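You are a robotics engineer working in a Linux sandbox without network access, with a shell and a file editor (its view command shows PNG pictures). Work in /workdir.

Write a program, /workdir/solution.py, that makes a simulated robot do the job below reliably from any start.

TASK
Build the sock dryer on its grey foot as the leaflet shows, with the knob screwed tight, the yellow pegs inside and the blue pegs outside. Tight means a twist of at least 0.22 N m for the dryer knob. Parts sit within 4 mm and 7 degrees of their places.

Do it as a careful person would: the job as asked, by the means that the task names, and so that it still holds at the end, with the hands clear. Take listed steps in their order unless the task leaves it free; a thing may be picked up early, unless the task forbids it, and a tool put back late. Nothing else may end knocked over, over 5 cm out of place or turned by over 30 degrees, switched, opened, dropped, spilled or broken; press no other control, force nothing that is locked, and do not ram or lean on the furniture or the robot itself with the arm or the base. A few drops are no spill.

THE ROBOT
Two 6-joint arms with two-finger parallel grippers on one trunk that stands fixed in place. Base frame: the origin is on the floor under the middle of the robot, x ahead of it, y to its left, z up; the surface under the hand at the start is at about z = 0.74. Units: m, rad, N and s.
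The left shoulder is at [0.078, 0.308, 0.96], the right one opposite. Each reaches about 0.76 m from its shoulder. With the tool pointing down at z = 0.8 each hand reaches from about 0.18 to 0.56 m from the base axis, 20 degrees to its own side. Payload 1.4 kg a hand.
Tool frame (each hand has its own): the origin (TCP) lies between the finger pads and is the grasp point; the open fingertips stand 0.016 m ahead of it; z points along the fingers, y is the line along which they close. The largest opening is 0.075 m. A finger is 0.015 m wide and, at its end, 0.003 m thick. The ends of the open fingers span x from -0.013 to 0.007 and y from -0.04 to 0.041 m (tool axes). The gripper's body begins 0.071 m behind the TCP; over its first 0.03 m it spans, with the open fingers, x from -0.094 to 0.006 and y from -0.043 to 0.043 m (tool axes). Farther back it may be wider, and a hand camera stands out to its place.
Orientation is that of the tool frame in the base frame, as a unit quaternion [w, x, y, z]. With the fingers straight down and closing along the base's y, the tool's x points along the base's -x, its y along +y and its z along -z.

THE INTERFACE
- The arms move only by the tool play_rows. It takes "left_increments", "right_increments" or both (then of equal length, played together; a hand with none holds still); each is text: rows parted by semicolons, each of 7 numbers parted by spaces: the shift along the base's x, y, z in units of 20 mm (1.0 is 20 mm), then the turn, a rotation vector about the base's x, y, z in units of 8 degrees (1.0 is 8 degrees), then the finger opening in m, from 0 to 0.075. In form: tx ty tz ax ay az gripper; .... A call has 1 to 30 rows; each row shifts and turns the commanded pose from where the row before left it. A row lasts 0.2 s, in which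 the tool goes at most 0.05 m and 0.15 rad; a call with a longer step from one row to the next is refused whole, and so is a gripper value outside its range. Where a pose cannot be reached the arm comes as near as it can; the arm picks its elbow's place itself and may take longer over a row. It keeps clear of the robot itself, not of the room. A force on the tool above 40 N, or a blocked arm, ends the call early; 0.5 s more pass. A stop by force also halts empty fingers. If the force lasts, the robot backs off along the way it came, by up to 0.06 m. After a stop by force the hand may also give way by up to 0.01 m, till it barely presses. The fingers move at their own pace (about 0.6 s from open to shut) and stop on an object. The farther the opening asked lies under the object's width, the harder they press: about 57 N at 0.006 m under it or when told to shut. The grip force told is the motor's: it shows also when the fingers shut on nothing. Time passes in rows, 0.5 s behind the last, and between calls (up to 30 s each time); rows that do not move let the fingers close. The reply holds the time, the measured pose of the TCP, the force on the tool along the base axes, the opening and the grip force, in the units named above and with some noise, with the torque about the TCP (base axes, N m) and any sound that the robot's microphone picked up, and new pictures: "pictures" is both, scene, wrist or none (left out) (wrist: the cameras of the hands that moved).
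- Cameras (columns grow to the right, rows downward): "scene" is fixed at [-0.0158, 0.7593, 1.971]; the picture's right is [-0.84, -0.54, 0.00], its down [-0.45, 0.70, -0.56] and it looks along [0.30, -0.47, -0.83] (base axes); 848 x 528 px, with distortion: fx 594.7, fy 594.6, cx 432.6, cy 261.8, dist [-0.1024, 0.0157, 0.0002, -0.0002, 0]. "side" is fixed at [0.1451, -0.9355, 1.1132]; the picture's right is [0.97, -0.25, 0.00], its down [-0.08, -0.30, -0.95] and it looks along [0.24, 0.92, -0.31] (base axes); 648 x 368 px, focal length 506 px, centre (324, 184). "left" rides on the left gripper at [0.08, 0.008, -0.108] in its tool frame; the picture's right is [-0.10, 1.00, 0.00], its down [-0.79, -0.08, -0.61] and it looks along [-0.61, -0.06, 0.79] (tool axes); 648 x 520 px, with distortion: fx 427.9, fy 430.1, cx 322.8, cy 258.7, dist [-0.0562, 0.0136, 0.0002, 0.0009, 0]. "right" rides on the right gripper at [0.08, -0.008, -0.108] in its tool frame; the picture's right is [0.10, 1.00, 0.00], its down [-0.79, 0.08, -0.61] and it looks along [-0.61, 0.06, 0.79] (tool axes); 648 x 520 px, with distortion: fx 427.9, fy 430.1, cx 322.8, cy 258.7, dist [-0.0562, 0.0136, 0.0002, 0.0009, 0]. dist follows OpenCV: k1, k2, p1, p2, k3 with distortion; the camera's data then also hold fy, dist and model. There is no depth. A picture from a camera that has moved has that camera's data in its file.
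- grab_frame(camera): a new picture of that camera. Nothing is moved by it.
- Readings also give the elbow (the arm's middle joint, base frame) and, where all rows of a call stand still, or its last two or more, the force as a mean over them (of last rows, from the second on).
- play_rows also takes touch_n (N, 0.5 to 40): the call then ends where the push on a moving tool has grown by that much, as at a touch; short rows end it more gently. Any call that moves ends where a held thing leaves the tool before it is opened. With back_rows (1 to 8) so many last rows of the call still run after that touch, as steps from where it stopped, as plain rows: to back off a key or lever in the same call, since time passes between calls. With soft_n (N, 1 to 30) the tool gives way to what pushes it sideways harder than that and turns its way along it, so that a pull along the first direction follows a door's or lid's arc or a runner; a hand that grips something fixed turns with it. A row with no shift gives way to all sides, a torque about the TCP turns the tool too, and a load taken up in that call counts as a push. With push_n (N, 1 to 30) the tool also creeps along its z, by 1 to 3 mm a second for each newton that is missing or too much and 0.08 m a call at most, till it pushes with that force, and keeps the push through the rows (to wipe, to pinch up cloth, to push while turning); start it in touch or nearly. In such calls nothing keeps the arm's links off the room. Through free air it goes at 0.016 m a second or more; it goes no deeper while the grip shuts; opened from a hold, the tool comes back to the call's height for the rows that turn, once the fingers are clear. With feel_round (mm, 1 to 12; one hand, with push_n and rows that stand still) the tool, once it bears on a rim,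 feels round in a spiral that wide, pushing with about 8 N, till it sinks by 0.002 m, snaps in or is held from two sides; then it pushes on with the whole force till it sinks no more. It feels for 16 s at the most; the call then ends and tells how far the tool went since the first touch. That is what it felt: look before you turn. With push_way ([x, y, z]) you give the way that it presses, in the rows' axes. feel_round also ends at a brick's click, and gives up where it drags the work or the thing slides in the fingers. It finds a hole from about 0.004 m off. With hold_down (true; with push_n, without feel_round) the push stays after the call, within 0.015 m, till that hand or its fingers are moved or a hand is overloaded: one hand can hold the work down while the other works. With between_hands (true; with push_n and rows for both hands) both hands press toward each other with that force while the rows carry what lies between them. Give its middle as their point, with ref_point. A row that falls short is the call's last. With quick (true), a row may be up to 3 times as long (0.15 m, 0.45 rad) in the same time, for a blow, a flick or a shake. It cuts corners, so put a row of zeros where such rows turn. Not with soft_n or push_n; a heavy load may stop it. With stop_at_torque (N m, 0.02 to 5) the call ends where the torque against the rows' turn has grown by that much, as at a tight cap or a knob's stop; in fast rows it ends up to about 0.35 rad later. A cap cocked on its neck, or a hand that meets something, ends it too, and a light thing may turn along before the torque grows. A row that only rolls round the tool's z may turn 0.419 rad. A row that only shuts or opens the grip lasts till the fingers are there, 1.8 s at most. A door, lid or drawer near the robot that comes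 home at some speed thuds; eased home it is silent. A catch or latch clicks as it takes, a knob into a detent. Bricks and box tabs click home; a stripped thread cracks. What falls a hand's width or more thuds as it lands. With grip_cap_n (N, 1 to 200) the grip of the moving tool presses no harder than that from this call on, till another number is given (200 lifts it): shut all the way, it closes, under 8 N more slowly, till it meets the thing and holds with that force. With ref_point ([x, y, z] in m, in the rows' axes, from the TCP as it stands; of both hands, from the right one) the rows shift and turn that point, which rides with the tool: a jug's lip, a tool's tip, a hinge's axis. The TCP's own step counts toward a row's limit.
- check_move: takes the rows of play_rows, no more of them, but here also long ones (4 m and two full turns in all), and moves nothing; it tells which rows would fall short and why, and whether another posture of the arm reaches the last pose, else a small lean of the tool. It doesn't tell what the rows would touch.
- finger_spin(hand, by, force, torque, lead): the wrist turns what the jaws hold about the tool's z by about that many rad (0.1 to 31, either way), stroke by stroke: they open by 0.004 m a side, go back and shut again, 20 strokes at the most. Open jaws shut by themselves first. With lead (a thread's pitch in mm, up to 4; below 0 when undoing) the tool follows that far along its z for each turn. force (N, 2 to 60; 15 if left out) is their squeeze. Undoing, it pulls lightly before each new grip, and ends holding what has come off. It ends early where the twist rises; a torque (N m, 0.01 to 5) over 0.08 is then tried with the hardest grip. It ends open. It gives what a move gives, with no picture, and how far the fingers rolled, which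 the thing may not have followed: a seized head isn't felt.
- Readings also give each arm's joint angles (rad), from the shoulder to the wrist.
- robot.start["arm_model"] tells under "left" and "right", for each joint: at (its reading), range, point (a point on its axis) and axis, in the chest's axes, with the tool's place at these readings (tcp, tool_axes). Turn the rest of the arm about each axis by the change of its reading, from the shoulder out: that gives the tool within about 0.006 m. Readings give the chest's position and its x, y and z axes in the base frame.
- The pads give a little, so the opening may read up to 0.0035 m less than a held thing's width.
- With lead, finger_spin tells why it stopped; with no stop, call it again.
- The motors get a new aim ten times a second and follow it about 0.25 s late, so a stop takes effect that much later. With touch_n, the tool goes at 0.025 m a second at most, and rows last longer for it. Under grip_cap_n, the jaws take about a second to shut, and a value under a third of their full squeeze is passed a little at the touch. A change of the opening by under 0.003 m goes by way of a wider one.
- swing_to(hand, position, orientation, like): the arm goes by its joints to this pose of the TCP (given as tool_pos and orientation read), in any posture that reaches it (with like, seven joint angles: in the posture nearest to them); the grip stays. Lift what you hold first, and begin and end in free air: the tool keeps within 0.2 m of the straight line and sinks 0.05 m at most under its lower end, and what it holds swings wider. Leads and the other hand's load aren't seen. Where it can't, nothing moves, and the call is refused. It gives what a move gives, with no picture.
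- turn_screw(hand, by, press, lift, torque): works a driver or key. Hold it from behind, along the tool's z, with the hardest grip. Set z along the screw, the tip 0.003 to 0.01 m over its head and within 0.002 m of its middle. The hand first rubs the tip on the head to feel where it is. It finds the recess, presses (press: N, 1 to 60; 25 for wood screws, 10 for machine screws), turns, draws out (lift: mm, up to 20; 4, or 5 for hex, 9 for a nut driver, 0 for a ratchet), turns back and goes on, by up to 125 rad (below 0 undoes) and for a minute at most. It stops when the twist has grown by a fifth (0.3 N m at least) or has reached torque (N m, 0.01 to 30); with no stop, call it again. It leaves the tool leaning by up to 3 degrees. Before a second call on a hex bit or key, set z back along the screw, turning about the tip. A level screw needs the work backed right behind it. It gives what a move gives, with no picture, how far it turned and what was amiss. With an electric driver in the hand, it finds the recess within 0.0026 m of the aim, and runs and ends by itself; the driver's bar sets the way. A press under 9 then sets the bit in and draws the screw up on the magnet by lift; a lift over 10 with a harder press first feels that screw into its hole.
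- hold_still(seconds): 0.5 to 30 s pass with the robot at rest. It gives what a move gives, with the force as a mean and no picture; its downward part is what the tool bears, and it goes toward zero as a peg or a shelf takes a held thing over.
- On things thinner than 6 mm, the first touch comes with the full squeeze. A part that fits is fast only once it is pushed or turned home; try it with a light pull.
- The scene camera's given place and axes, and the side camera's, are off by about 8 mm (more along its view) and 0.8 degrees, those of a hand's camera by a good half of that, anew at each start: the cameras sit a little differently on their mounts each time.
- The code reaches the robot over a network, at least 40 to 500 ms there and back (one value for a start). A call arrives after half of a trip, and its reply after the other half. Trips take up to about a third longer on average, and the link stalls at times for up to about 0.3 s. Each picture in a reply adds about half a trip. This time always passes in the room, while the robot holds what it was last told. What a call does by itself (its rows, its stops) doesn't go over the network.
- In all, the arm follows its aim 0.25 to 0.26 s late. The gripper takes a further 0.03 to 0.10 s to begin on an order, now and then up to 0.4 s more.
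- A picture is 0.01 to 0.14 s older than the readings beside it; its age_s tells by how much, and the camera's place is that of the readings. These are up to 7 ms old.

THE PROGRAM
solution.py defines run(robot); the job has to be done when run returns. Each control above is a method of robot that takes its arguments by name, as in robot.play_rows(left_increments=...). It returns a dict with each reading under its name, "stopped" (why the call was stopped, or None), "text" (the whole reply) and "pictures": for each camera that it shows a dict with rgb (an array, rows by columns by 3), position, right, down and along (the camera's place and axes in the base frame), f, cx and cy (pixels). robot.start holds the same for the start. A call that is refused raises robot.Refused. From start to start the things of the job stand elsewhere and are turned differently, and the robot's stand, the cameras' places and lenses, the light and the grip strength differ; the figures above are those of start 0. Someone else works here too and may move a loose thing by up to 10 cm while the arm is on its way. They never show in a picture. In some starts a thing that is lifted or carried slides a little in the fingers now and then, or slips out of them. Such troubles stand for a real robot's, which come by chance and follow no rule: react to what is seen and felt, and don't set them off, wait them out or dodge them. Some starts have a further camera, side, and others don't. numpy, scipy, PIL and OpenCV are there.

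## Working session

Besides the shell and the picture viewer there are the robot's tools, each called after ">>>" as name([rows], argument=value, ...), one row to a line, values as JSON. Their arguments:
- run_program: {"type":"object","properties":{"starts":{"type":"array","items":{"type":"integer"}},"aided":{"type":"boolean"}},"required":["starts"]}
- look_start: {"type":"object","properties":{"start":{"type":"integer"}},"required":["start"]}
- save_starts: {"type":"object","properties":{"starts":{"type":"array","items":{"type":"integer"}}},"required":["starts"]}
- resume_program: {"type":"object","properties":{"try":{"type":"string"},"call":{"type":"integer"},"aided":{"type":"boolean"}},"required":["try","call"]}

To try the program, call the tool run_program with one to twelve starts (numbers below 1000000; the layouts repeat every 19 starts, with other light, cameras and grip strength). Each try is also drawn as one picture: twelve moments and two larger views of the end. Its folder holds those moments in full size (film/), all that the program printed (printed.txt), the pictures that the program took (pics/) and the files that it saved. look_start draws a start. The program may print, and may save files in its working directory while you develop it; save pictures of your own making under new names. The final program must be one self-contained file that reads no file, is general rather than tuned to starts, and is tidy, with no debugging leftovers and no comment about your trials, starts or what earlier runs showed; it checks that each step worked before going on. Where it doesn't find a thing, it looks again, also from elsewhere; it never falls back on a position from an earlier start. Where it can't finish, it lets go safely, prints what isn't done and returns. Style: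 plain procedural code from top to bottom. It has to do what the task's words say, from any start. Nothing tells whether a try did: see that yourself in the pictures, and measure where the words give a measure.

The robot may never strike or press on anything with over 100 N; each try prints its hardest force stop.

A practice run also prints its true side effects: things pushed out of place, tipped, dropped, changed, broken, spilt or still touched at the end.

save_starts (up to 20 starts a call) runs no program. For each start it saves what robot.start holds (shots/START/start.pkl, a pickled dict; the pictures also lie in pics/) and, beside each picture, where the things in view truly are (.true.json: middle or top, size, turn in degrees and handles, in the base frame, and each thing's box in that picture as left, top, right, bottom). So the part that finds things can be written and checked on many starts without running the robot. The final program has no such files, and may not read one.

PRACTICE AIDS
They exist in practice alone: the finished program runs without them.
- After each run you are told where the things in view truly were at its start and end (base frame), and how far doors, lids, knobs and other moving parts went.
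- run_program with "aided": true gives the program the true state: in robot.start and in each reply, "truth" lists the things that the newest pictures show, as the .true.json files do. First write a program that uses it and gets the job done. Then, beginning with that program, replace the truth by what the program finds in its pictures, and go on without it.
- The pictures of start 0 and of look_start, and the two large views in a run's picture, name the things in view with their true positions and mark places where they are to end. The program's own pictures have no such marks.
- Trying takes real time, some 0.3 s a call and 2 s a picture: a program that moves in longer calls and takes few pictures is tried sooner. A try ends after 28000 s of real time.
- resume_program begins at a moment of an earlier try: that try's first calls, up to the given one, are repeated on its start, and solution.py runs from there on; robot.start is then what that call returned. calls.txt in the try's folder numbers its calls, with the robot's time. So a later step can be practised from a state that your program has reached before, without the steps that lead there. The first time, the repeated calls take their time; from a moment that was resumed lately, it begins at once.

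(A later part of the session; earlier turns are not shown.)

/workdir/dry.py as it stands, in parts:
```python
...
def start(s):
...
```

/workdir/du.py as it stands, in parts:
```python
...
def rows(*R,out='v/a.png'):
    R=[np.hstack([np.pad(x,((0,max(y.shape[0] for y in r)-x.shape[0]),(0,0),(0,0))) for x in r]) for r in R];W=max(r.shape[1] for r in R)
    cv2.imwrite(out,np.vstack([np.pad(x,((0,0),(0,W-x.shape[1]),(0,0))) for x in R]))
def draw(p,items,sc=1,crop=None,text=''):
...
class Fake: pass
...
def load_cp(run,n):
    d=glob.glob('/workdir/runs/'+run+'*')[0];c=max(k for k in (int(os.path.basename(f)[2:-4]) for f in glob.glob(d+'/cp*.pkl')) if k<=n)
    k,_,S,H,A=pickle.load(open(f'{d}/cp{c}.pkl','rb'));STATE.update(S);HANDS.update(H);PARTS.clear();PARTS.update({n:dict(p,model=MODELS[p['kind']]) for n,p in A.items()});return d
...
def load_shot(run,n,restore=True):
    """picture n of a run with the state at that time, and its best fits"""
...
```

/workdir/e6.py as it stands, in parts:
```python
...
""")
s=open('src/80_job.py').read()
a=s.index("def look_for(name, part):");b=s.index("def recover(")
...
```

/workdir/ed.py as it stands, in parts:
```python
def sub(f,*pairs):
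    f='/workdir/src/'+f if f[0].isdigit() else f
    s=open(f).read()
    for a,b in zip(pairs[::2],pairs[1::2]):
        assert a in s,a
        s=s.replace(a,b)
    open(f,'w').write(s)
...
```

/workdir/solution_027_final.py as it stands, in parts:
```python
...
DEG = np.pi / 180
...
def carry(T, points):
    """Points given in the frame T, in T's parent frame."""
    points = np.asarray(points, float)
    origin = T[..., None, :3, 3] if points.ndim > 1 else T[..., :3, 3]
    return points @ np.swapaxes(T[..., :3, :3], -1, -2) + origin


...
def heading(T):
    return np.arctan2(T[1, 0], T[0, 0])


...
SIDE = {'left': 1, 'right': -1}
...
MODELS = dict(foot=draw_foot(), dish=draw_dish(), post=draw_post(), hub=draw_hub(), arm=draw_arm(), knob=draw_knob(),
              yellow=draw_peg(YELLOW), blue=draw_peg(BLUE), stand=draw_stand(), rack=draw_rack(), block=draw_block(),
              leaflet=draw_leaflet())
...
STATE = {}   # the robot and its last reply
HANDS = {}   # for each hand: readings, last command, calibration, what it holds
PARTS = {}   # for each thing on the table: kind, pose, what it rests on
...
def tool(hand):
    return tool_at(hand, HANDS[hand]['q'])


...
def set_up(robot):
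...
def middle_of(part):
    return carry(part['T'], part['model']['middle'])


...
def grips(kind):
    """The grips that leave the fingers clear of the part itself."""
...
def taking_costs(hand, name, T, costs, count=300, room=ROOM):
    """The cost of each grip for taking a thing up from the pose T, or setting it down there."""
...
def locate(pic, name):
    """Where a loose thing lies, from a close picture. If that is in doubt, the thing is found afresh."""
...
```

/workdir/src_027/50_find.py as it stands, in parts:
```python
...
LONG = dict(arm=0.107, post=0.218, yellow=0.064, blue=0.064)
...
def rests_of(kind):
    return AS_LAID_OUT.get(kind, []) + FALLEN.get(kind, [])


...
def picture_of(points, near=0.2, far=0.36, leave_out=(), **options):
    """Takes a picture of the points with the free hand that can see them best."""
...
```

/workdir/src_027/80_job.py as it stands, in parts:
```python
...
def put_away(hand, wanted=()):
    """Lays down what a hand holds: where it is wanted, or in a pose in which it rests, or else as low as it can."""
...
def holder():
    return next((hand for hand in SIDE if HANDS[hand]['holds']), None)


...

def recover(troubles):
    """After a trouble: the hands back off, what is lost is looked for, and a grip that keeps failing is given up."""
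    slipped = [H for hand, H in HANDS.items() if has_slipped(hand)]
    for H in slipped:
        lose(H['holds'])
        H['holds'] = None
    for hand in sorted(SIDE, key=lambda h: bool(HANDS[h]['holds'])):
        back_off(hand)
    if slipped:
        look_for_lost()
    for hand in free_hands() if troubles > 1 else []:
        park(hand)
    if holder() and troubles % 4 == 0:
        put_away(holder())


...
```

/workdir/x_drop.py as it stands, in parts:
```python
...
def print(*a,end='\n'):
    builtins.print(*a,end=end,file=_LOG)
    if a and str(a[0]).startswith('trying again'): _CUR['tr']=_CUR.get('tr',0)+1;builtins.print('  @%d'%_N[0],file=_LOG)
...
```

```bash
cd /workdir && cat src/50_find.py
```

```text
# ---------------------------------------------------------------- finding things

CELL = 0.005
GRID = np.stack(np.meshgrid(np.arange(0.15, 0.84, CELL), np.arange(-0.64, 0.66, CELL), indexing='ij'), -1)
ROUGH = [0.04, 0.04, 0.025, 0.07, 0.07, 0.15]
FINE = [0.006, 0.006, 0.003, 0.012, 0.012, 0.12]
LEANING = [0.006, 0.006, 0.006, 0.08, 0.08, 0.12]
FIXTURES = ('stand', 'rack', 'block', 'leaflet')
LONG = dict(arm=0.107, post=0.218, yellow=0.064, blue=0.064)


def lying(kind, pose, height):
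    """A resting pose with the model's middle over the origin at this height (mm)."""
    return shift(UP * height * MM) @ pose @ shift(-MODELS[kind]['middle'])


def turns(count, period=2 * np.pi):
    return turn(2, np.arange(count) * period / count)


def either_way(poses):
    return [turn(2, yaw * DEG) @ T for T in poses for yaw in (0, 180)]


SQUARE = list(turns(8, np.pi / 2))
AS_LAID_OUT = dict(
    foot=SQUARE, dish=[EYE], hub=SQUARE, knob=[EYE], block=SQUARE, rack=[EYE], leaflet=[EYE],
    stand=[shift([holes * STAND_PITCH, 0, 0]) for holes in (0, -1, 1)],
    arm=either_way([lying('arm', turn(0, np.pi / 2), 9), lying('arm', turn(0, -np.pi / 2), 9),
                    lying('arm', turn(1, 11 * DEG), 6.4), lying('arm', EYE, 19.5)]))
FALLEN = dict(
    arm=either_way([lying('arm', turn(0, np.pi), 14.5)]), hub=[lying('hub', T @ turn(0, np.pi), 11) for T in SQUARE],
    knob=[lying('knob', turn(0, np.pi), 9.5)], post=either_way([lying('post', turn(1, np.pi / 2), 8)]),
    **{colour: either_way([lying(colour, turn(1, 92.5 * DEG) @ turn(2, np.pi / 2), 5.9),
                           lying(colour, turn(1, 83 * DEG), 7.6)])
       for colour in ('yellow', 'blue')})
# What gives a kind away from above: colours, their height, and patches (x, y, hx, hy) of them; hy = 0 is a disc.
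CUES = dict(foot=([PLAIN], 0.018, [(0, 0, 66, 0)]), dish=([TEAL], 0.01, [(0, 0, 114, 0)]),
            hub=([TEAL], 0.014, [(0, 0, 28, 0)]),
            knob=([TEAL], 0.009, [(0, 0, 20, 0)]), block=([WOOD], 0.025, [(0, 0, 42, 0)]),
            arm=([PLAIN], 0.016, [(0, 0, 54, 9)]),
            stand=([YELLOW, BLUE], 0.075, [(*T[:2, 3] / MM, 11, 8) for T in STAND_PLACES]),
            rack=([WOOD], 0.014, [(0, s * 30, 90, 7) for s in (1, -1)]), leaflet=([PLAIN], 0.002, [(12, 0, 12, 213)]),
            post=([PLAIN], 0.012, [(0, 0, 100, 8)]), yellow=([YELLOW], 0.008, [(0, 0, 30, 7)]),
            blue=([BLUE], 0.008, [(0, 0, 30, 7)]))


def rests_of(kind):
    return AS_LAID_OUT.get(kind, []) + FALLEN.get(kind, [])


def leaning_rests(kind):
    """Poses of a long thing that has come to lie with one end on something else."""
    poses = []
    for rest in rests_of(kind):
        middle = carry(rest, MODELS[kind]['middle'])
        for rise in np.array([-3.4, -2.2, -1, 1, 2.2, 3.4]) * min(0.021, 0.23 * LONG[kind]) if middle[2] < 0.016 else []:
            tilt = turn(1, np.arcsin(rise / LONG[kind]))
            poses.append(shift(middle + UP * abs(rise) / 2) @ tilt @ shift(-middle) @ rest)
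    return poses


def add_part(name, kind, T, on=None):
    state = 'fixed' if kind in FIXTURES else 'loose'
    PARTS[name] = dict(kind=kind, model=MODELS[kind], T=T, on=on, state=state, mark=None, failed=0, homes=[])


def riders(name):
    return [other for other, part in PARTS.items() if part['on'] == name and part['state'] == 'loose']


def appearance(name):
    """The drawing to fit for a thing, and the things in it: the stand has its pegs' heads, the block its post."""
    part = PARTS[name]
    others = riders(name) if part['kind'] in ('stand', 'block') else []
    return joined(part['model'], [(HEADS.get(PARTS[o]['kind'], PARTS[o]['model']), inv(part['T']) @ PARTS[o]['T'])
                                  for o in others]), [name, *others]


def as_laid_out(kind):
    if kind == 'leaflet':
        return dict(MODELS[kind], solids=[])
    if kind == 'stand':
        return joined(MODELS[kind], [(draw_peg_head(YELLOW_OR_BLUE), T) for T in STAND_PLACES])
    return joined(MODELS[kind], [(MODELS['post'], POST_IN_BLOCK)] if kind == 'block' else [])


def covers_for(pic, middle, size, leave_out=(), margin=0.8 * MM):
    """All that may hide a thing of this size from the camera."""
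    eye = pic['T'][:3, 3]
    way = middle - eye
    covers = own_covers(pic) + [(gripper_solids(pic['other_width']), pic['other_tool'], 0.003)]
    for name, part in PARTS.items():
        to = middle_of(part) - eye
        along = np.clip(to @ way / (way @ way), 0, 1)
        if name not in leave_out and norm(to - along * way) < part['model']['size'] + size + 0.005:
            covers.append((part['model']['solids'], part['T'], margin))
    return covers


def from_above(pictures, colours, height):
    """How much of the colours the pictures show at each cell of the grid, and how often the cell was seen."""
    points = np.c_[GRID.reshape(-1, 2), np.full(GRID[..., 0].size, height)]
    total, count = np.zeros(len(points)), np.zeros(len(points))
    for pic in pictures:
        covers = own_covers(pic, 3 * MM) + [(p['model']['solids'], p['T'], 0.008 if name == 'leaflet' else 0.003)
                                            for name, p in PARTS.items() if name != 'rack' and p['on'] != 'stand']
        uv, seen = in_view(pic, points, covers)
        total[seen] += np.max([colour_at(pic, colour, uv[seen]) for colour in colours], 0)
        count += seen
    return (total / np.maximum(count, 1)).reshape(GRID.shape[:2]), count.reshape(GRID.shape[:2])


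def proposals(pictures, cue, level=TABLE):
    """Places where the pictures show the cue with other colours round it: (match, pose), the best first."""
    colours, height, patches = cue
    amount, count = from_above(pictures, colours, level + height)
    reach = int(max(np.hypot(abs(x) + hx, abs(y) + hy) for x, y, hx, hy in patches) * MM / CELL) + 8
    cells = np.stack(np.meshgrid(*[np.arange(-reach, reach + 1) * CELL] * 2, [0], indexing='ij'), -1)[:, :, 0]
    blocks = np.array([(*patch, -999, 999) for patch in patches]) * MM
    yaws = np.arange(-90, 90, 6) * DEG if patches[0][3] else np.zeros(1)
    seen = (count > 0).astype(np.float32)
    matches = []
    for yaw in yaws:
        local = cells @ turn(2, yaw)[:3, :3]
        out = block_distance(blocks, local)
        inside, around = out < 0.001, (out > 0.007) & (out < 0.02 + 0.1 * height)
        if patches[0][3] > 100:
            around &= local[..., 0] < 0.015
        match = 0
        for sign, area in ((1, inside), (-1, around)):
            kernel = (area / area.sum()).astype(np.float32)
            known = cv2.filter2D(seen, -1, kernel, borderType=cv2.BORDER_CONSTANT)
            coloured = cv2.filter2D(amount.astype(np.float32), -1, kernel, borderType=cv2.BORDER_CONSTANT)
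            match = match + sign * coloured / (0.25 + 0.75 * known)
        matches.append(match)
    best, which = np.max(matches, 0), np.argmax(matches, 0)
    peaks = np.argwhere((best >= cv2.dilate(best, np.ones((7, 7), np.uint8))) & (best > 0.22))
    return sorted([(best[i, j], shift([*GRID[i, j], level]) @ turn(2, yaws[which[i, j]])) for i, j in peaks],
                  key=lambda p: -p[0])


def range_to(pic, point):
    return norm(point - pic['T'][:3, 3])


def at_height(pic, T, point, height):
    """Slides a pose along the line of sight till its point (part frame) is at this height."""
    at = carry(T, point)
    way = at - pic['T'][:3, 3]
    return shift(way * (height - at[2]) / min(way[2], -0.05)) @ T


def track(pic, model, guess, doubt, reach, leave_out=(), about=None, yaws=(0,)):
    """Fits a drawing that is expected within reach (m) of the guess, at one of the yaws.
    The doubt holds about its middle or the given point."""
    middle = carry(guess, model['middle'])
    covers = covers_for(pic, middle, model['size'] + reach, leave_out)
    best = scan(pic, model, guess @ turn(2, yaws), int(min(reach * pic['f'] / range_to(pic, middle), 70)) + 2, covers)
    if not best:
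        return dict(NO_FIT, T=guess)
    spans = (10, 8, 6, 4, 3, 2, 2) if reach > 0.02 else (6, 4, 3, 2, 2)
    return fit(pic, model, guess, shift(middle if about is None else about), doubt, covers, best[0][1], spans)


def best_views(pictures, model, T, leave_out=()):
    """The pictures that show a good share of the thing, the best first."""
    middle, points = carry(T, model['middle']), carry(T, model['edges'][::3, :3])
    shares = [in_view(pic, points, covers_for(pic, middle, model['size'], leave_out))[1].mean() for pic in pictures]
    order = np.argsort([range_to(pic, middle) - 0.6 * share for pic, share in zip(pictures, shares)])
    return [pictures[k] for k in order if shares[k] > 0.35]


def is_long(model):
    """Whether the thing's turn on the table is plain from its outline."""
    return (model['blocks'][:, 3] > 0).any() and model['size'] > 0.03


def shows_bore(pic, T):
    """Whether the picture shows a dark spot in the upper side of a knob in this pose."""
    rings = np.multiply.outer([0.002, 0.01], turns(24)[:, :3, 0]) + UP * 0.018 * (T[2, 2] > 0)
    uv = project(pic, carry(inv(pic['T']) @ T, rings)).astype(np.float32)
    inner, outer = cv2.remap(layers(pic)[0], uv[..., 0], uv[..., 1], cv2.INTER_LINEAR)[..., 0]
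    return inner.min() < 0.85 * outer.min()


def identify(pictures, model, place, rests, rough=False, leave_out=(), leaning=False):
    """Tries the resting poses at a place. Gives how well the pictures bear out the best, its pose and its fits."""
    views = best_views(pictures, model, place @ rests[0], leave_out)[:9 if rough else 4]
    doubt = ROUGH if rough else LEANING if leaning else FINE
    best = (0, None, [])
    for pic in views[:2]:
        middle = carry(place @ rests[0], model['middle'])
        covers = covers_for(pic, middle, model['size'] + 0.02, leave_out)
        reach = int(min((0.04 if rough else 0.018) * pic['f'] / range_to(pic, middle), 60))
        swings = turn(2, np.arange(-15, 16, 5) * DEG) if len(rests) > 1 and is_long(model) else [EYE]
        tried = [(*hit, rest) for rest in rests for hit in scan(pic, model, place @ swings @ rest, reach, covers)[:1]]
        for _, T, rest in sorted(tried, key=lambda t: -t[0])[:4]:
            T = at_height(pic, T, model['middle'], carry(place @ rest, model['middle'])[2])
            first = fit(pic, model, T, shift(carry(T, model['middle'])), doubt, covers, None, (10, 8, 6, 4, 3, 2))
            if first['score'] < 0.3:
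                continue
            base = first['T'] @ inv(rest)
            T = first['T'] if leaning else shift([*base[:2, 3], place[2, 3]]) @ turn(2, heading(base)) @ rest
            fits = [(view, track(view, model, T, doubt, 0.05 if rough else 0.011, leave_out)) for view in views]
            if model.get('bored'):
                bore = np.mean([shows_bore(view, f['T']) for view, f in fits])
                if bore > 0.5 if T[2, 2] > 0 else bore == 0:
                    continue
            support = sum(f['score'] * f['shown'] for _, f in fits) / (30 + sum(f['shown'] for _, f in fits))
            best = max(best, (support, T, fits), key=lambda b: b[0])
        if best[0] > 0.8:
            break
    return best


def note(name, T, fits, doubt=ON_TABLE):
    """Takes a thing's new place and lets its sightings count in the calibration."""
    set_pose(name, T)
    new_mark(name, doubt)
    for pic, found in fits:
        if found['score'] > 0.55 and found['count'] > 30:
            add_sighting(pic, PARTS[name]['mark'], found)


def names_of(kind):
    return [name for name, part in PARTS.items() if part['kind'] == kind]


def new_name(kind):
    return kind if WANTED[kind] == 1 else next(kind + str(k) for k in range(9) if kind + str(k) not in PARTS)


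def missing():
    return [kind for kind, wanted in WANTED.items() if len(names_of(kind)) < wanted and kind not in STATE['absent']]


def fitted(kind):
    return [name for name in names_of(kind) if PARTS[name]['state'] == 'fitted']


def forget(name):
    for other in [other for other, part in PARTS.items() if part['on'] == name]:
        forget(other)
    del PARTS[name]


def taken(model, T):
    """Whether a known thing fills the place of this one."""
    balls = stuffing(model)
    return clearance((carry(T, balls[:, :3]), balls[:, 3])) < -0.007


def is_vacant(kind, point):
    return all(norm(middle_of(PARTS[name]) - point) > 0.03 for name in names_of(kind))


def discover(pictures, kind, sure, first_time):
    """Adds the missing things of a kind. At first all lie as laid out; later they may have fallen."""
    rough = first_time and kind in ('foot', 'dish', 'stand')
    rests = AS_LAID_OUT.get(kind, []) if first_time else rests_of(kind)
    groups = [[pic] for pic in pictures] if rough else [pictures]
    places = [p for group in groups for p in proposals(group, CUES[kind])[:10]]
    if kind in FALLEN and 'dish' in PARTS and not first_time:
        dish = PARTS['dish']['T']
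        places += [p for p in proposals(pictures, CUES[kind], dish[2, 3] + 0.0032) if norm((p[1] - dish)[:2, 3]) < 0.11]
    doubtful = []
    for _, place in sorted(places, key=lambda p: -p[0])[:4 + 2 * WANTED[kind]] if rests else []:
        if kind in missing() and is_vacant(kind, place[:3, 3]):
            found = identify(pictures, as_laid_out(kind), place, rests, rough)
            if found[0] > 0.65:
                enter(pictures, kind, found, rough)
            elif found[0] > sure:
                doubtful.append(found)
    for found in sorted(doubtful, key=lambda f: -f[0]):
        enter(pictures, kind, found, rough)


def discover_leaning(pictures, kind):
    """Adds a missing long thing that has fallen onto the dish's rim or another edge."""
    places = [p for height in (0.01, 0.025) for p in proposals(pictures, CUES[kind], TABLE + height)]
    places = [place for _, place in sorted(places, key=lambda p: -p[0]) if is_vacant(kind, place[:3, 3])]
    found = [identify(pictures, MODELS[kind], shift(UP * (level_at(place[:3, 3] + UP) - place[2, 3])) @ place,
                      leaning_rests(kind), leaning=True) for place in places[:4]]
    support, T, fits = max(found, key=lambda f: f[0], default=(0, None, []))
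    if support > 0.62 and len(fits) > 1 and not taken(MODELS[kind], T):
        add_part(new_name(kind), kind, T)


def peg_colours(fits):
    """The colour of the peg in each hole of the stand: the four yellowest heads are yellow."""
    heads = carry(np.array(STAND_PLACES), UP * 0.009)
    yellowness = np.zeros(len(heads))
    for pic, found in fits:
        if found['score'] > 0.4:
            uv, seen = in_view(pic, carry(found['T'], heads), own_covers(pic))
            yellowness += found['score'] * seen * (colour_at(pic, YELLOW, uv) - colour_at(pic, BLUE, uv))
    return ['yellow' if rank < WANTED['yellow'] else 'blue' for rank in np.argsort(np.argsort(-yellowness))]


def centre_rack(arm):
    """The rails look alike all along; an arm that lies on them shows how far they reach."""
    along, across, height = carry(inv(PARTS['rack']['T']), middle_of(arm))
    beyond = along - np.clip(along, -0.072, 0.072)
    if height > 0.017 and abs(across) < 0.02 and 0.008 < abs(beyond) < 0.1:
        note('rack', PARTS['rack']['T'] @ shift([beyond, 0, 0]), [])


def enter(pictures, kind, found, rough):
    _, T, fits = found
    if kind not in missing() or kind in FALLEN and taken(MODELS[kind], T):
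        return
    name = new_name(kind)
    add_part(name, kind, T)
    note(name, T, [] if kind == 'leaflet' else fits)
    if kind == 'arm' and 'rack' in PARTS:
        centre_rack(PARTS[name])
    if kind == 'block':
        add_part('post', 'post', T @ POST_IN_BLOCK, on=name)
    if kind == 'stand':
        for k, (colour, place) in enumerate(zip(peg_colours(fits), STAND_PLACES)):
            add_part(colour + str(k), colour, T @ place, on=name)
    calibrate(8 if rough else 2)
    for pic in pictures:
        place_camera(pic)


# The large things come first: they calibrate the arms for the small ones.
WANTED = dict(foot=1, dish=1, stand=1, block=1, leaflet=1, hub=1, knob=1, rack=1, arm=4, post=1, yellow=4, blue=4)


def discover_all(pictures, sure, first_time):
    for kind in WANTED:
        if kind in missing():
            discover(pictures, kind, sure, first_time)


# ---------------------------------------------------------------- looking

SURVEY = [((0.23, 0.38, 0.96), -70, 0), ((0.29, 0.17, 1.0), -30, -2), ((0.36, 0.16, 0.97), -15, 14),
          ((0.36, 0.42, 0.98), 5, 12), ((0.24, 0.22, 0.96), 70, 0)]


def share_seen(hand, T, points, leave_out):
    """The share of the points that the hand's camera would see from the tool pose T."""
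    pic = dict(HANDS[hand]['lens'], tool=T, T=T @ HANDS[hand]['mount'], width=OPEN,
               other_tool=tool(OTHER[hand]), other_width=HANDS[OTHER[hand]]['width'])
    middle = points.mean(0)
    return in_view(pic, points, covers_for(pic, middle, norm(points - middle).max(), leave_out, 0.003))[1].mean()


def viewpoints(hand, points, near, far, leave_out=(), liking=lambda sight: -0.3 * sight[:, 2]):
    """Free poses for a look at the points, as (merit, share seen, hand, tool pose). liking judges lines of sight."""
    random, count, middle = STATE['random'], 1500, points.mean(0)
    R = pointing(np.zeros((count, 3)), random.uniform(-np.pi, np.pi, count), random.uniform(-30, 50, count) * DEG)
    R = R @ turn(0, random.normal(0, 0.15, count))
    rays = unit(np.c_[random.uniform(-0.12, 0.12, count), random.uniform(-0.35, 0.1, count), np.ones(count)])
    looked_at = R @ HANDS[hand]['mount'] @ shift(rays * random.uniform(near, far, (count, 1)))
    poses = shift(middle - carry(looked_at, np.zeros(3))) @ R
    poses[0] = tool(hand)
    q = joints_for(hand, poses, 2)
    way = middle - (poses @ HANDS[hand]['mount'])[:, :3, 3]
    effort = norm((q - HANDS[hand]['q']) * JOINT_REACH)
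    merit = liking(unit(way)) - 1.5 * norm(way) - 0.25 * effort + np.minimum(slack(q), 0.25)
    order, best = np.argsort(-merit)[slack(q[np.argsort(-merit)]) > 0.08], []
    for first in range(0, len(order), 150):
        if len(best) < 30:
            some = order[first:first + 150]
            balls = arm_balls(hand, q[some], poses[some], OPEN)
            best += list(some[(clearance(balls) > 0.026) & (gap_to_other_hand(hand, balls) > 0.044)][:40])
    shares = [share_seen(hand, poses[k], points, leave_out) for k in best]
    return [(merit[k] + 2 * share, share, hand, poses[k]) for k, share in zip(best, shares)]


def free_hands():
    return [hand for hand in SIDE if not HANDS[hand]['holds']]


def picture_of(points, near=0.2, far=0.36, leave_out=(), **options):
    """Takes a picture of the points with the free hand that can see them best."""
    views = [(-9, 0, None, None)]
    for farther in (0, 0.08, 0.18):
        views += [view for hand in free_hands()
                  for view in viewpoints(hand, points, near + farther / 2, far + farther, leave_out, **options)]
        _, share, hand, T = max(views, key=lambda v: v[0])
        if share > 0.5:
            break
    if hand is None:
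        raise Trouble('no place to look from')
    if norm(twist(inv(tool(hand)) @ T)) > 0.01:
        travel(hand, T)
    if HANDS[hand]['opening'] < OPEN:
        fingers(hand, OPEN)
    return take_picture(hand)


def next_to_see(pictures, kind, near, tried):
    """Points round the likeliest place of a missing thing: where its colour shows, or where no picture has looked."""
    colours, height, _ = CUES[kind]
    amount, count = from_above(pictures, colours, TABLE + height)
    points = np.dstack([GRID, np.full(count.shape, TABLE + height)])
    bare = clearance((points.reshape(-1, 1, 3) + UP * 0.004, np.zeros(1))).reshape(count.shape) > 0.004
    bare &= (GRID[..., 0] > 0.165) & (GRID[..., 0] < 0.76) & (np.abs(GRID[..., 1]) < 0.56)
    if TEAL in colours and 'dish' in PARTS:
        amount *= np.where(norm(GRID - PARTS['dish']['T'][:2, 3]) < 0.125, 0.05, 1)
    interest = cv2.GaussianBlur(bare * (amount * 5 + (count == 0)), (0, 0), 0.04 / CELL)
    interest *= 1 / (1 + (norm(GRID - near[:2]) / (0.6 if near[2] == 0 else 0.12)) ** 2)
    for place in tried:
        interest *= 1 - 0.9 * np.exp(-0.5 * (norm(GRID - place) / 0.06) ** 2)
    tried.append(GRID.reshape(-1, 2)[interest.argmax()])
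    return points[::3, ::3][(bare & (norm(GRID - tried[-1]) < 0.09))[::3, ::3]]


def search(pictures, near, first_time=False):
    """Looks from one place after another till all things are known."""
    tried = []
    for attempt in range(12):
        if pictures:
            discover_all(pictures, 0.65 if attempt < 3 else 0.55 if attempt < 7 else 0.47, first_time)
        for kind in missing() if attempt in (2, 4, 7, 11) and not first_time else []:
            if kind in LONG:
                discover_leaning(pictures, kind)
        if not missing():
            return
        try:
            pictures.append(picture_of(next_to_see(pictures, missing()[0], near, tried), 0.24, 0.4))
        except Trouble as trouble:
            print('looking elsewhere:', trouble)
    print('not found so far:', ', '.join(missing()))
    STATE['absent'] += [kind for kind in missing() if kind in ('rack', 'leaflet')]


def survey(robot):
    """Both hands look over the table from a few places high above it."""
    pictures = [take_picture(hand, robot.start['pictures'][hand]) for hand in SIDE]
    for position, yaw, lean in SURVEY:
        poses = {hand: pointing(np.multiply(position, [1, s, 1]), yaw * s * DEG, lean * DEG)
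                 for hand, s in SIDE.items()}
        follow({hand: paced(hand, straight(hand, poses[hand])) for hand in SIDE})
        pictures += [take_picture(hand) for hand in SIDE]
    for hand in SIDE:
        own = [pic for pic in pictures if pic['hand'] == hand]
        learn_table_colour(hand, own)
        learn_mount(hand, own[:4])
        HANDS[hand]['lens'] = own[0]
    search([place_camera(pic) for pic in pictures], STATE['lost_at'], True)
```

```bash
cd /workdir && cat > t110.py <<'E'
from du import *
r=Fake();r.start=pickle.load(open('shots/0/start.pkl','rb'));set_up(r)
I=[]
for n in (79,82,91,93,124,128):
    p,f=load_shot('027_start122',n)
    print(n,PARTS['foot']['T'][:3,3]*1e3,tool('left')[:3,3]*1e3)
    I.append(draw(p,[(MODELS['foot'],PARTS['foot']['T'],[])],1,None,str(n)))
rows(I[:2],I[2:4],I[4:])
E
python t110.py
```

```text
79 [289.17  21.36 740.  ] [276.17  32.85 818.79]
82 [290.43  21.06 739.98] [320.12 241.88 807.8 ]
91 [290.43  21.18 739.99] [317.67 242.83 800.12]
93 [290.55  21.13 739.99] [290.    20.53 829.49]
124 [289.1   21.99 736.71] [320.52 214.75 800.33]
128 [289.1   21.99 736.71] [319.99 242.82 807.97]
```

View /workdir/v/a.png

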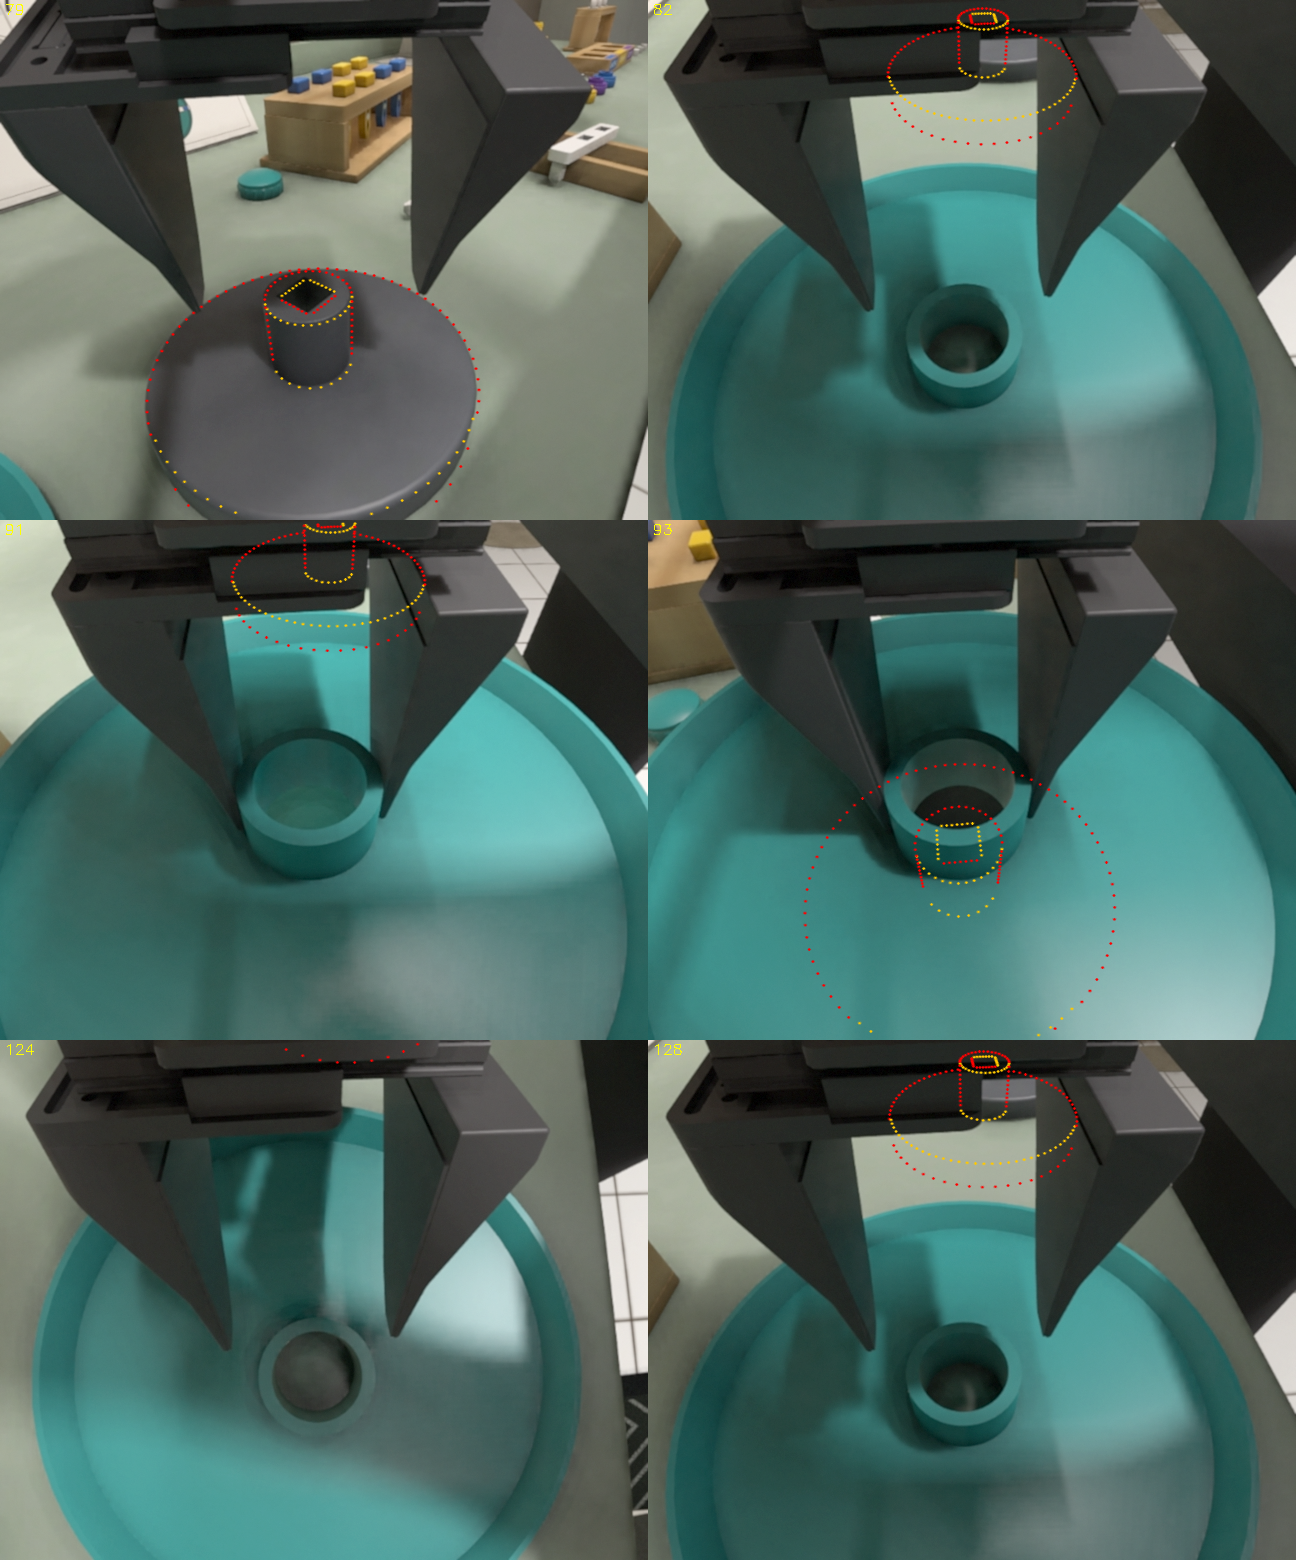

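```bash
cd /workdir && python - <<'E'
from ed import *
sub('src/80_job.py','''def recover(troubles):
''','''def check_foot():
    """The dish hides the foot, which may have been moved; so the dish is laid down and the foot is looked at."""
    put_away(holder())
    STATE['room_made'] = False
    locate(picture_of(carry(PARTS['foot']['T'], MODELS['foot']['edges'][::3, :3]), 0.18, 0.28, ['foot']), 'foot')


def recover(troubles):
''','''    if holder() and troubles % 4 == 0:
        put_away(holder())
''','''    if holder() and HANDS[holder()]['holds'] == 'dish':
        check_foot()
    if holder() and troubles % 4 == 0:
        put_away(holder())
''')
sub('src/50_find.py','''    poses = []
    for rest in rests_of(kind):
        middle = carry(rest, MODELS[kind]['middle'])
        for rise in np.array([-3.4, -2.2, -1, 1, 2.2, 3.4]) * min(0.021, 0.23 * LONG[kind]) if middle[2] < 0.016 else []:
''','''    poses, rises = [], np.array([-3.4, -2.2, -1, 1, 2.2, 3.4]) * min(0.021, 0.23 * LONG[kind])
    for rest in rests_of(kind):
        middle = carry(rest, MODELS[kind]['middle'])
        for rise in rises if middle[2] < 0.016 else []:
''')
E
grep -n -E "DROP|trying|== step|aside|^take|not found" runs/027_start129/log.txt | cut -c1-150 | head -70; ls runs/027_start129/cp*
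```

```text
1:== step the foot call 15 pics 12 cpu 51
2:aside hub right 0.5
3:aside arm2 left 0.7
4:aside arm3 left 5.9
5:== step dish 1 call 99 pics 22 cpu 63
6:take dish left 0.3
13:== step post 1 call 128 pics 27 cpu 67
14:take post left 0.2
15:DROP post [371.  78. 930.] @ 139
16:== step drop call 139 pics 29 cpu 68
17:trying again: the post slipped out of the left hand
19:take post left 1.6
21:trying again: the right hand cannot see the post
32:== step hub 1 call 204 pics 46 cpu 101
33:take hub right 0.5
41:== step arm 1 call 229 pics 52 cpu 103
42:take arm0 right 1.9
44:trying again: the arm0 lies otherwise than thought
46:take arm1 right 1.2
49:trying again: the arm1 sits otherwise in the fingers than thought
60:== step arm 2 call 283 pics 64 cpu 123
61:take arm2 left 1.3
62:DROP arm2 [509. 227. 896.] @ 294
63:== step drop call 294 pics 66 cpu 127
64:trying again: the arm2 slipped out of the left hand
66:take arm3 left 1.1
75:== step arm 3 call 349 pics 78 cpu 154
76:take arm2 left 2.7
84:== step arm 4 call 396 pics 88 cpu 165
85:trying again: no way to move the arm0
87:trying again: no way to move the arm0
89:trying again: no way to move the arm0
91:trying again: no way to move the arm0
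93:trying again: no way to move the arm0
95:trying again: no way to move the arm0
97:trying again: no way to move the arm0
99:trying again: no way to move the arm0
101:trying again: no way to move the arm0
103:trying again: no way to move the arm0
105:trying again: no way to move the arm0
107:trying again: no way to move the arm0
109:trying again: no way to move the arm0
111:trying again: no way to move the arm0
113:trying again: no way to move the arm0
115:trying again: no way to move the arm0
117:trying again: no way to move the arm0
119:trying again: no way to move the arm0
121:trying again: no way to move the arm0
123:trying again: no way to move the arm0
runs/027_start129/cp128.pkl
runs/027_start129/cp139.pkl
runs/027_start129/cp15.pkl
runs/027_start129/cp204.pkl
runs/027_start129/cp229.pkl
runs/027_start129/cp283.pkl
runs/027_start129/cp294.pkl
runs/027_start129/cp349.pkl
runs/027_start129/cp396.pkl
runs/027_start129/cp99.pkl
```

```bash
cd /workdir && grep -n "check_foot" src/80_job.py && sed -n 41,46p runs/027_start129/log.txt | cut -c1-150; python build.py x_dev.py; cat > t111.py <<'E'
from du import *
r=Fake();r.start=pickle.load(open('shots/0/start.pkl','rb'));set_up(r)
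for n in (15,229,283,396):
    load_cp('027_start129',n)
    T=PARTS['arm0']['T'];print(n,'arm0',middle_of(PARTS['arm0'])*1e3,'\n',T[:3,:3].round(2).tolist(),PARTS['arm0']['failed'] if np.isscalar(PARTS['arm0']['failed']) else 'arr')
    for nm in ('rack',):
        if nm in PARTS: print('  ',nm,PARTS[nm]['T'][:3,3]*1e3,heading(PARTS[nm]['T'])/DEG)
    tb=grips('arm')
    for h in SIDE:
        c=taking_costs(h,'arm0',T,tb['cost']);print('  ',h,np.isfinite(c).sum(),c.min())
E
python t111.py; python ov.py 027_start129 229-236
```

```text
268:def check_foot():
288:        check_foot()
== step arm 1 call 229 pics 52 cpu 103
take arm0 right 1.9
  moved [ 7.  6. -6.  3.  5.  1.]
trying again: the arm0 lies otherwise than thought
  @232
take arm1 right 1.2
3034 lines
15 arm0 [ 554.24 -424.54  749.  ] 
 [[0.84, -0.0, 0.54], [0.54, 0.0, -0.84], [0.0, 1.0, 0.0]] 0
   rack [ 257.77 -353.63  740.02] 0.33185903903424163
   left 0 inf
   right 57 0.7234521003762189
229 arm0 [ 553.83 -421.28  749.  ] 
 [[0.84, -0.0, 0.54], [0.54, 0.0, -0.84], [0.0, 1.0, 0.0]] 0
   rack [ 257.41 -351.32  740.04] 0.5889524333331593
   left 0 inf
   right 57 0.7216583137540125
283 arm0 [ 561.71 -416.09  743.49] 
 [[0.83, 0.09, 0.55], [0.55, -0.05, -0.83], [-0.05, 1.0, -0.09]] 0
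   rack [ 258.58 -351.09  740.02] 0.7362653846571799
   left 0 inf
   right 0 inf
396 arm0 [ 561.71 -416.09  743.49] 
 [[0.83, 0.09, 0.55], [0.55, -0.05, -0.83], [-0.05, 1.0, -0.09]] 0
   rack [ 258.96 -351.01  739.99] 0.8660011325624065
   left 0 inf
   right 0 inf
['o0229.jpg', 'o0232.jpg', 'o0235.jpg']
```

View /workdir/v/a.png

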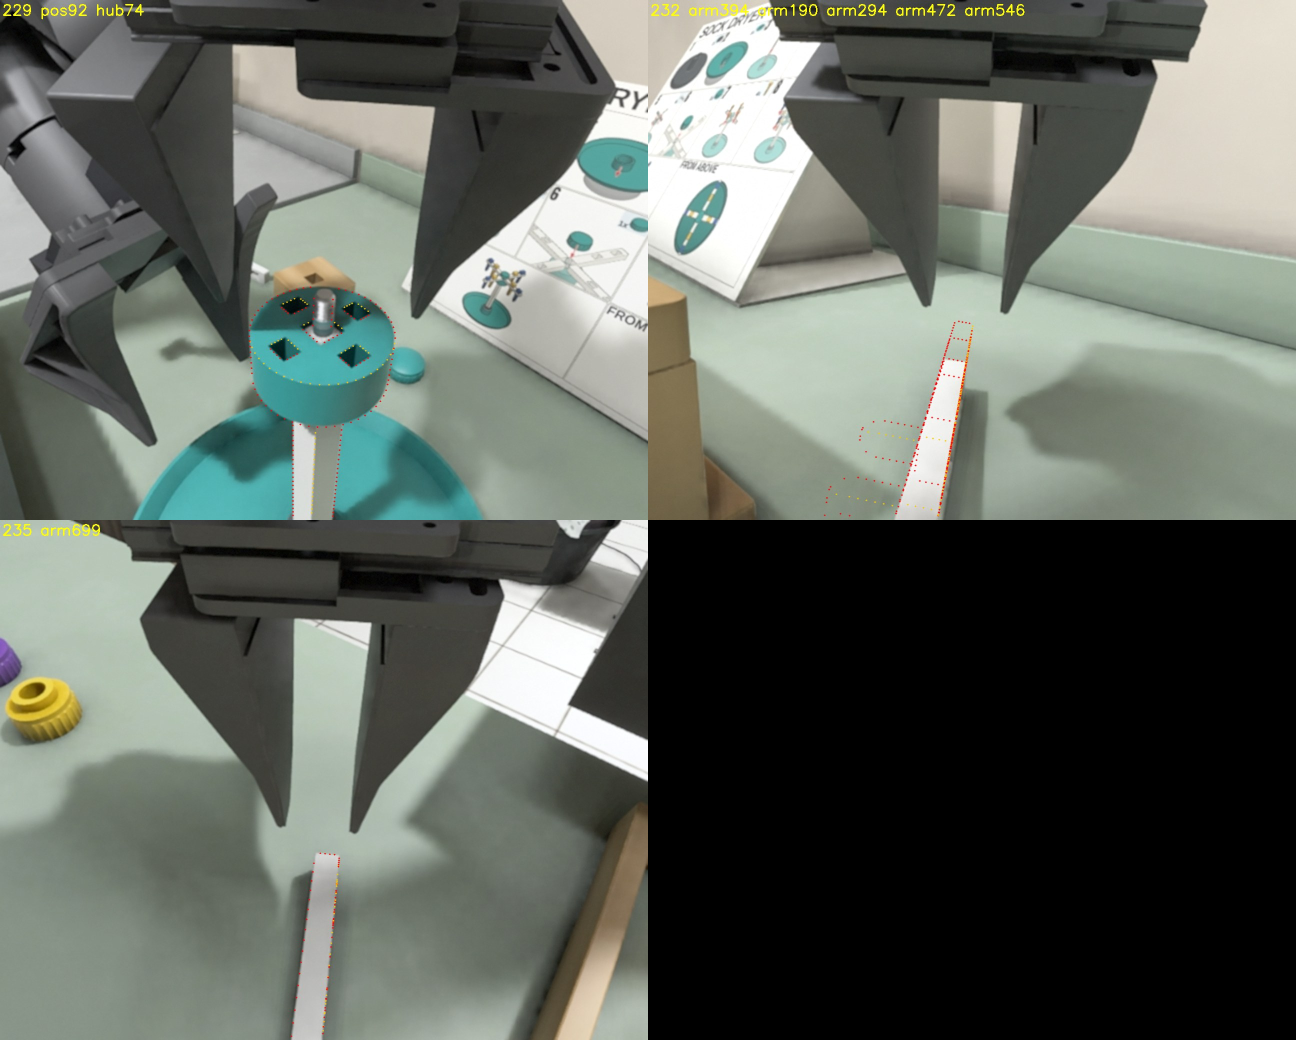

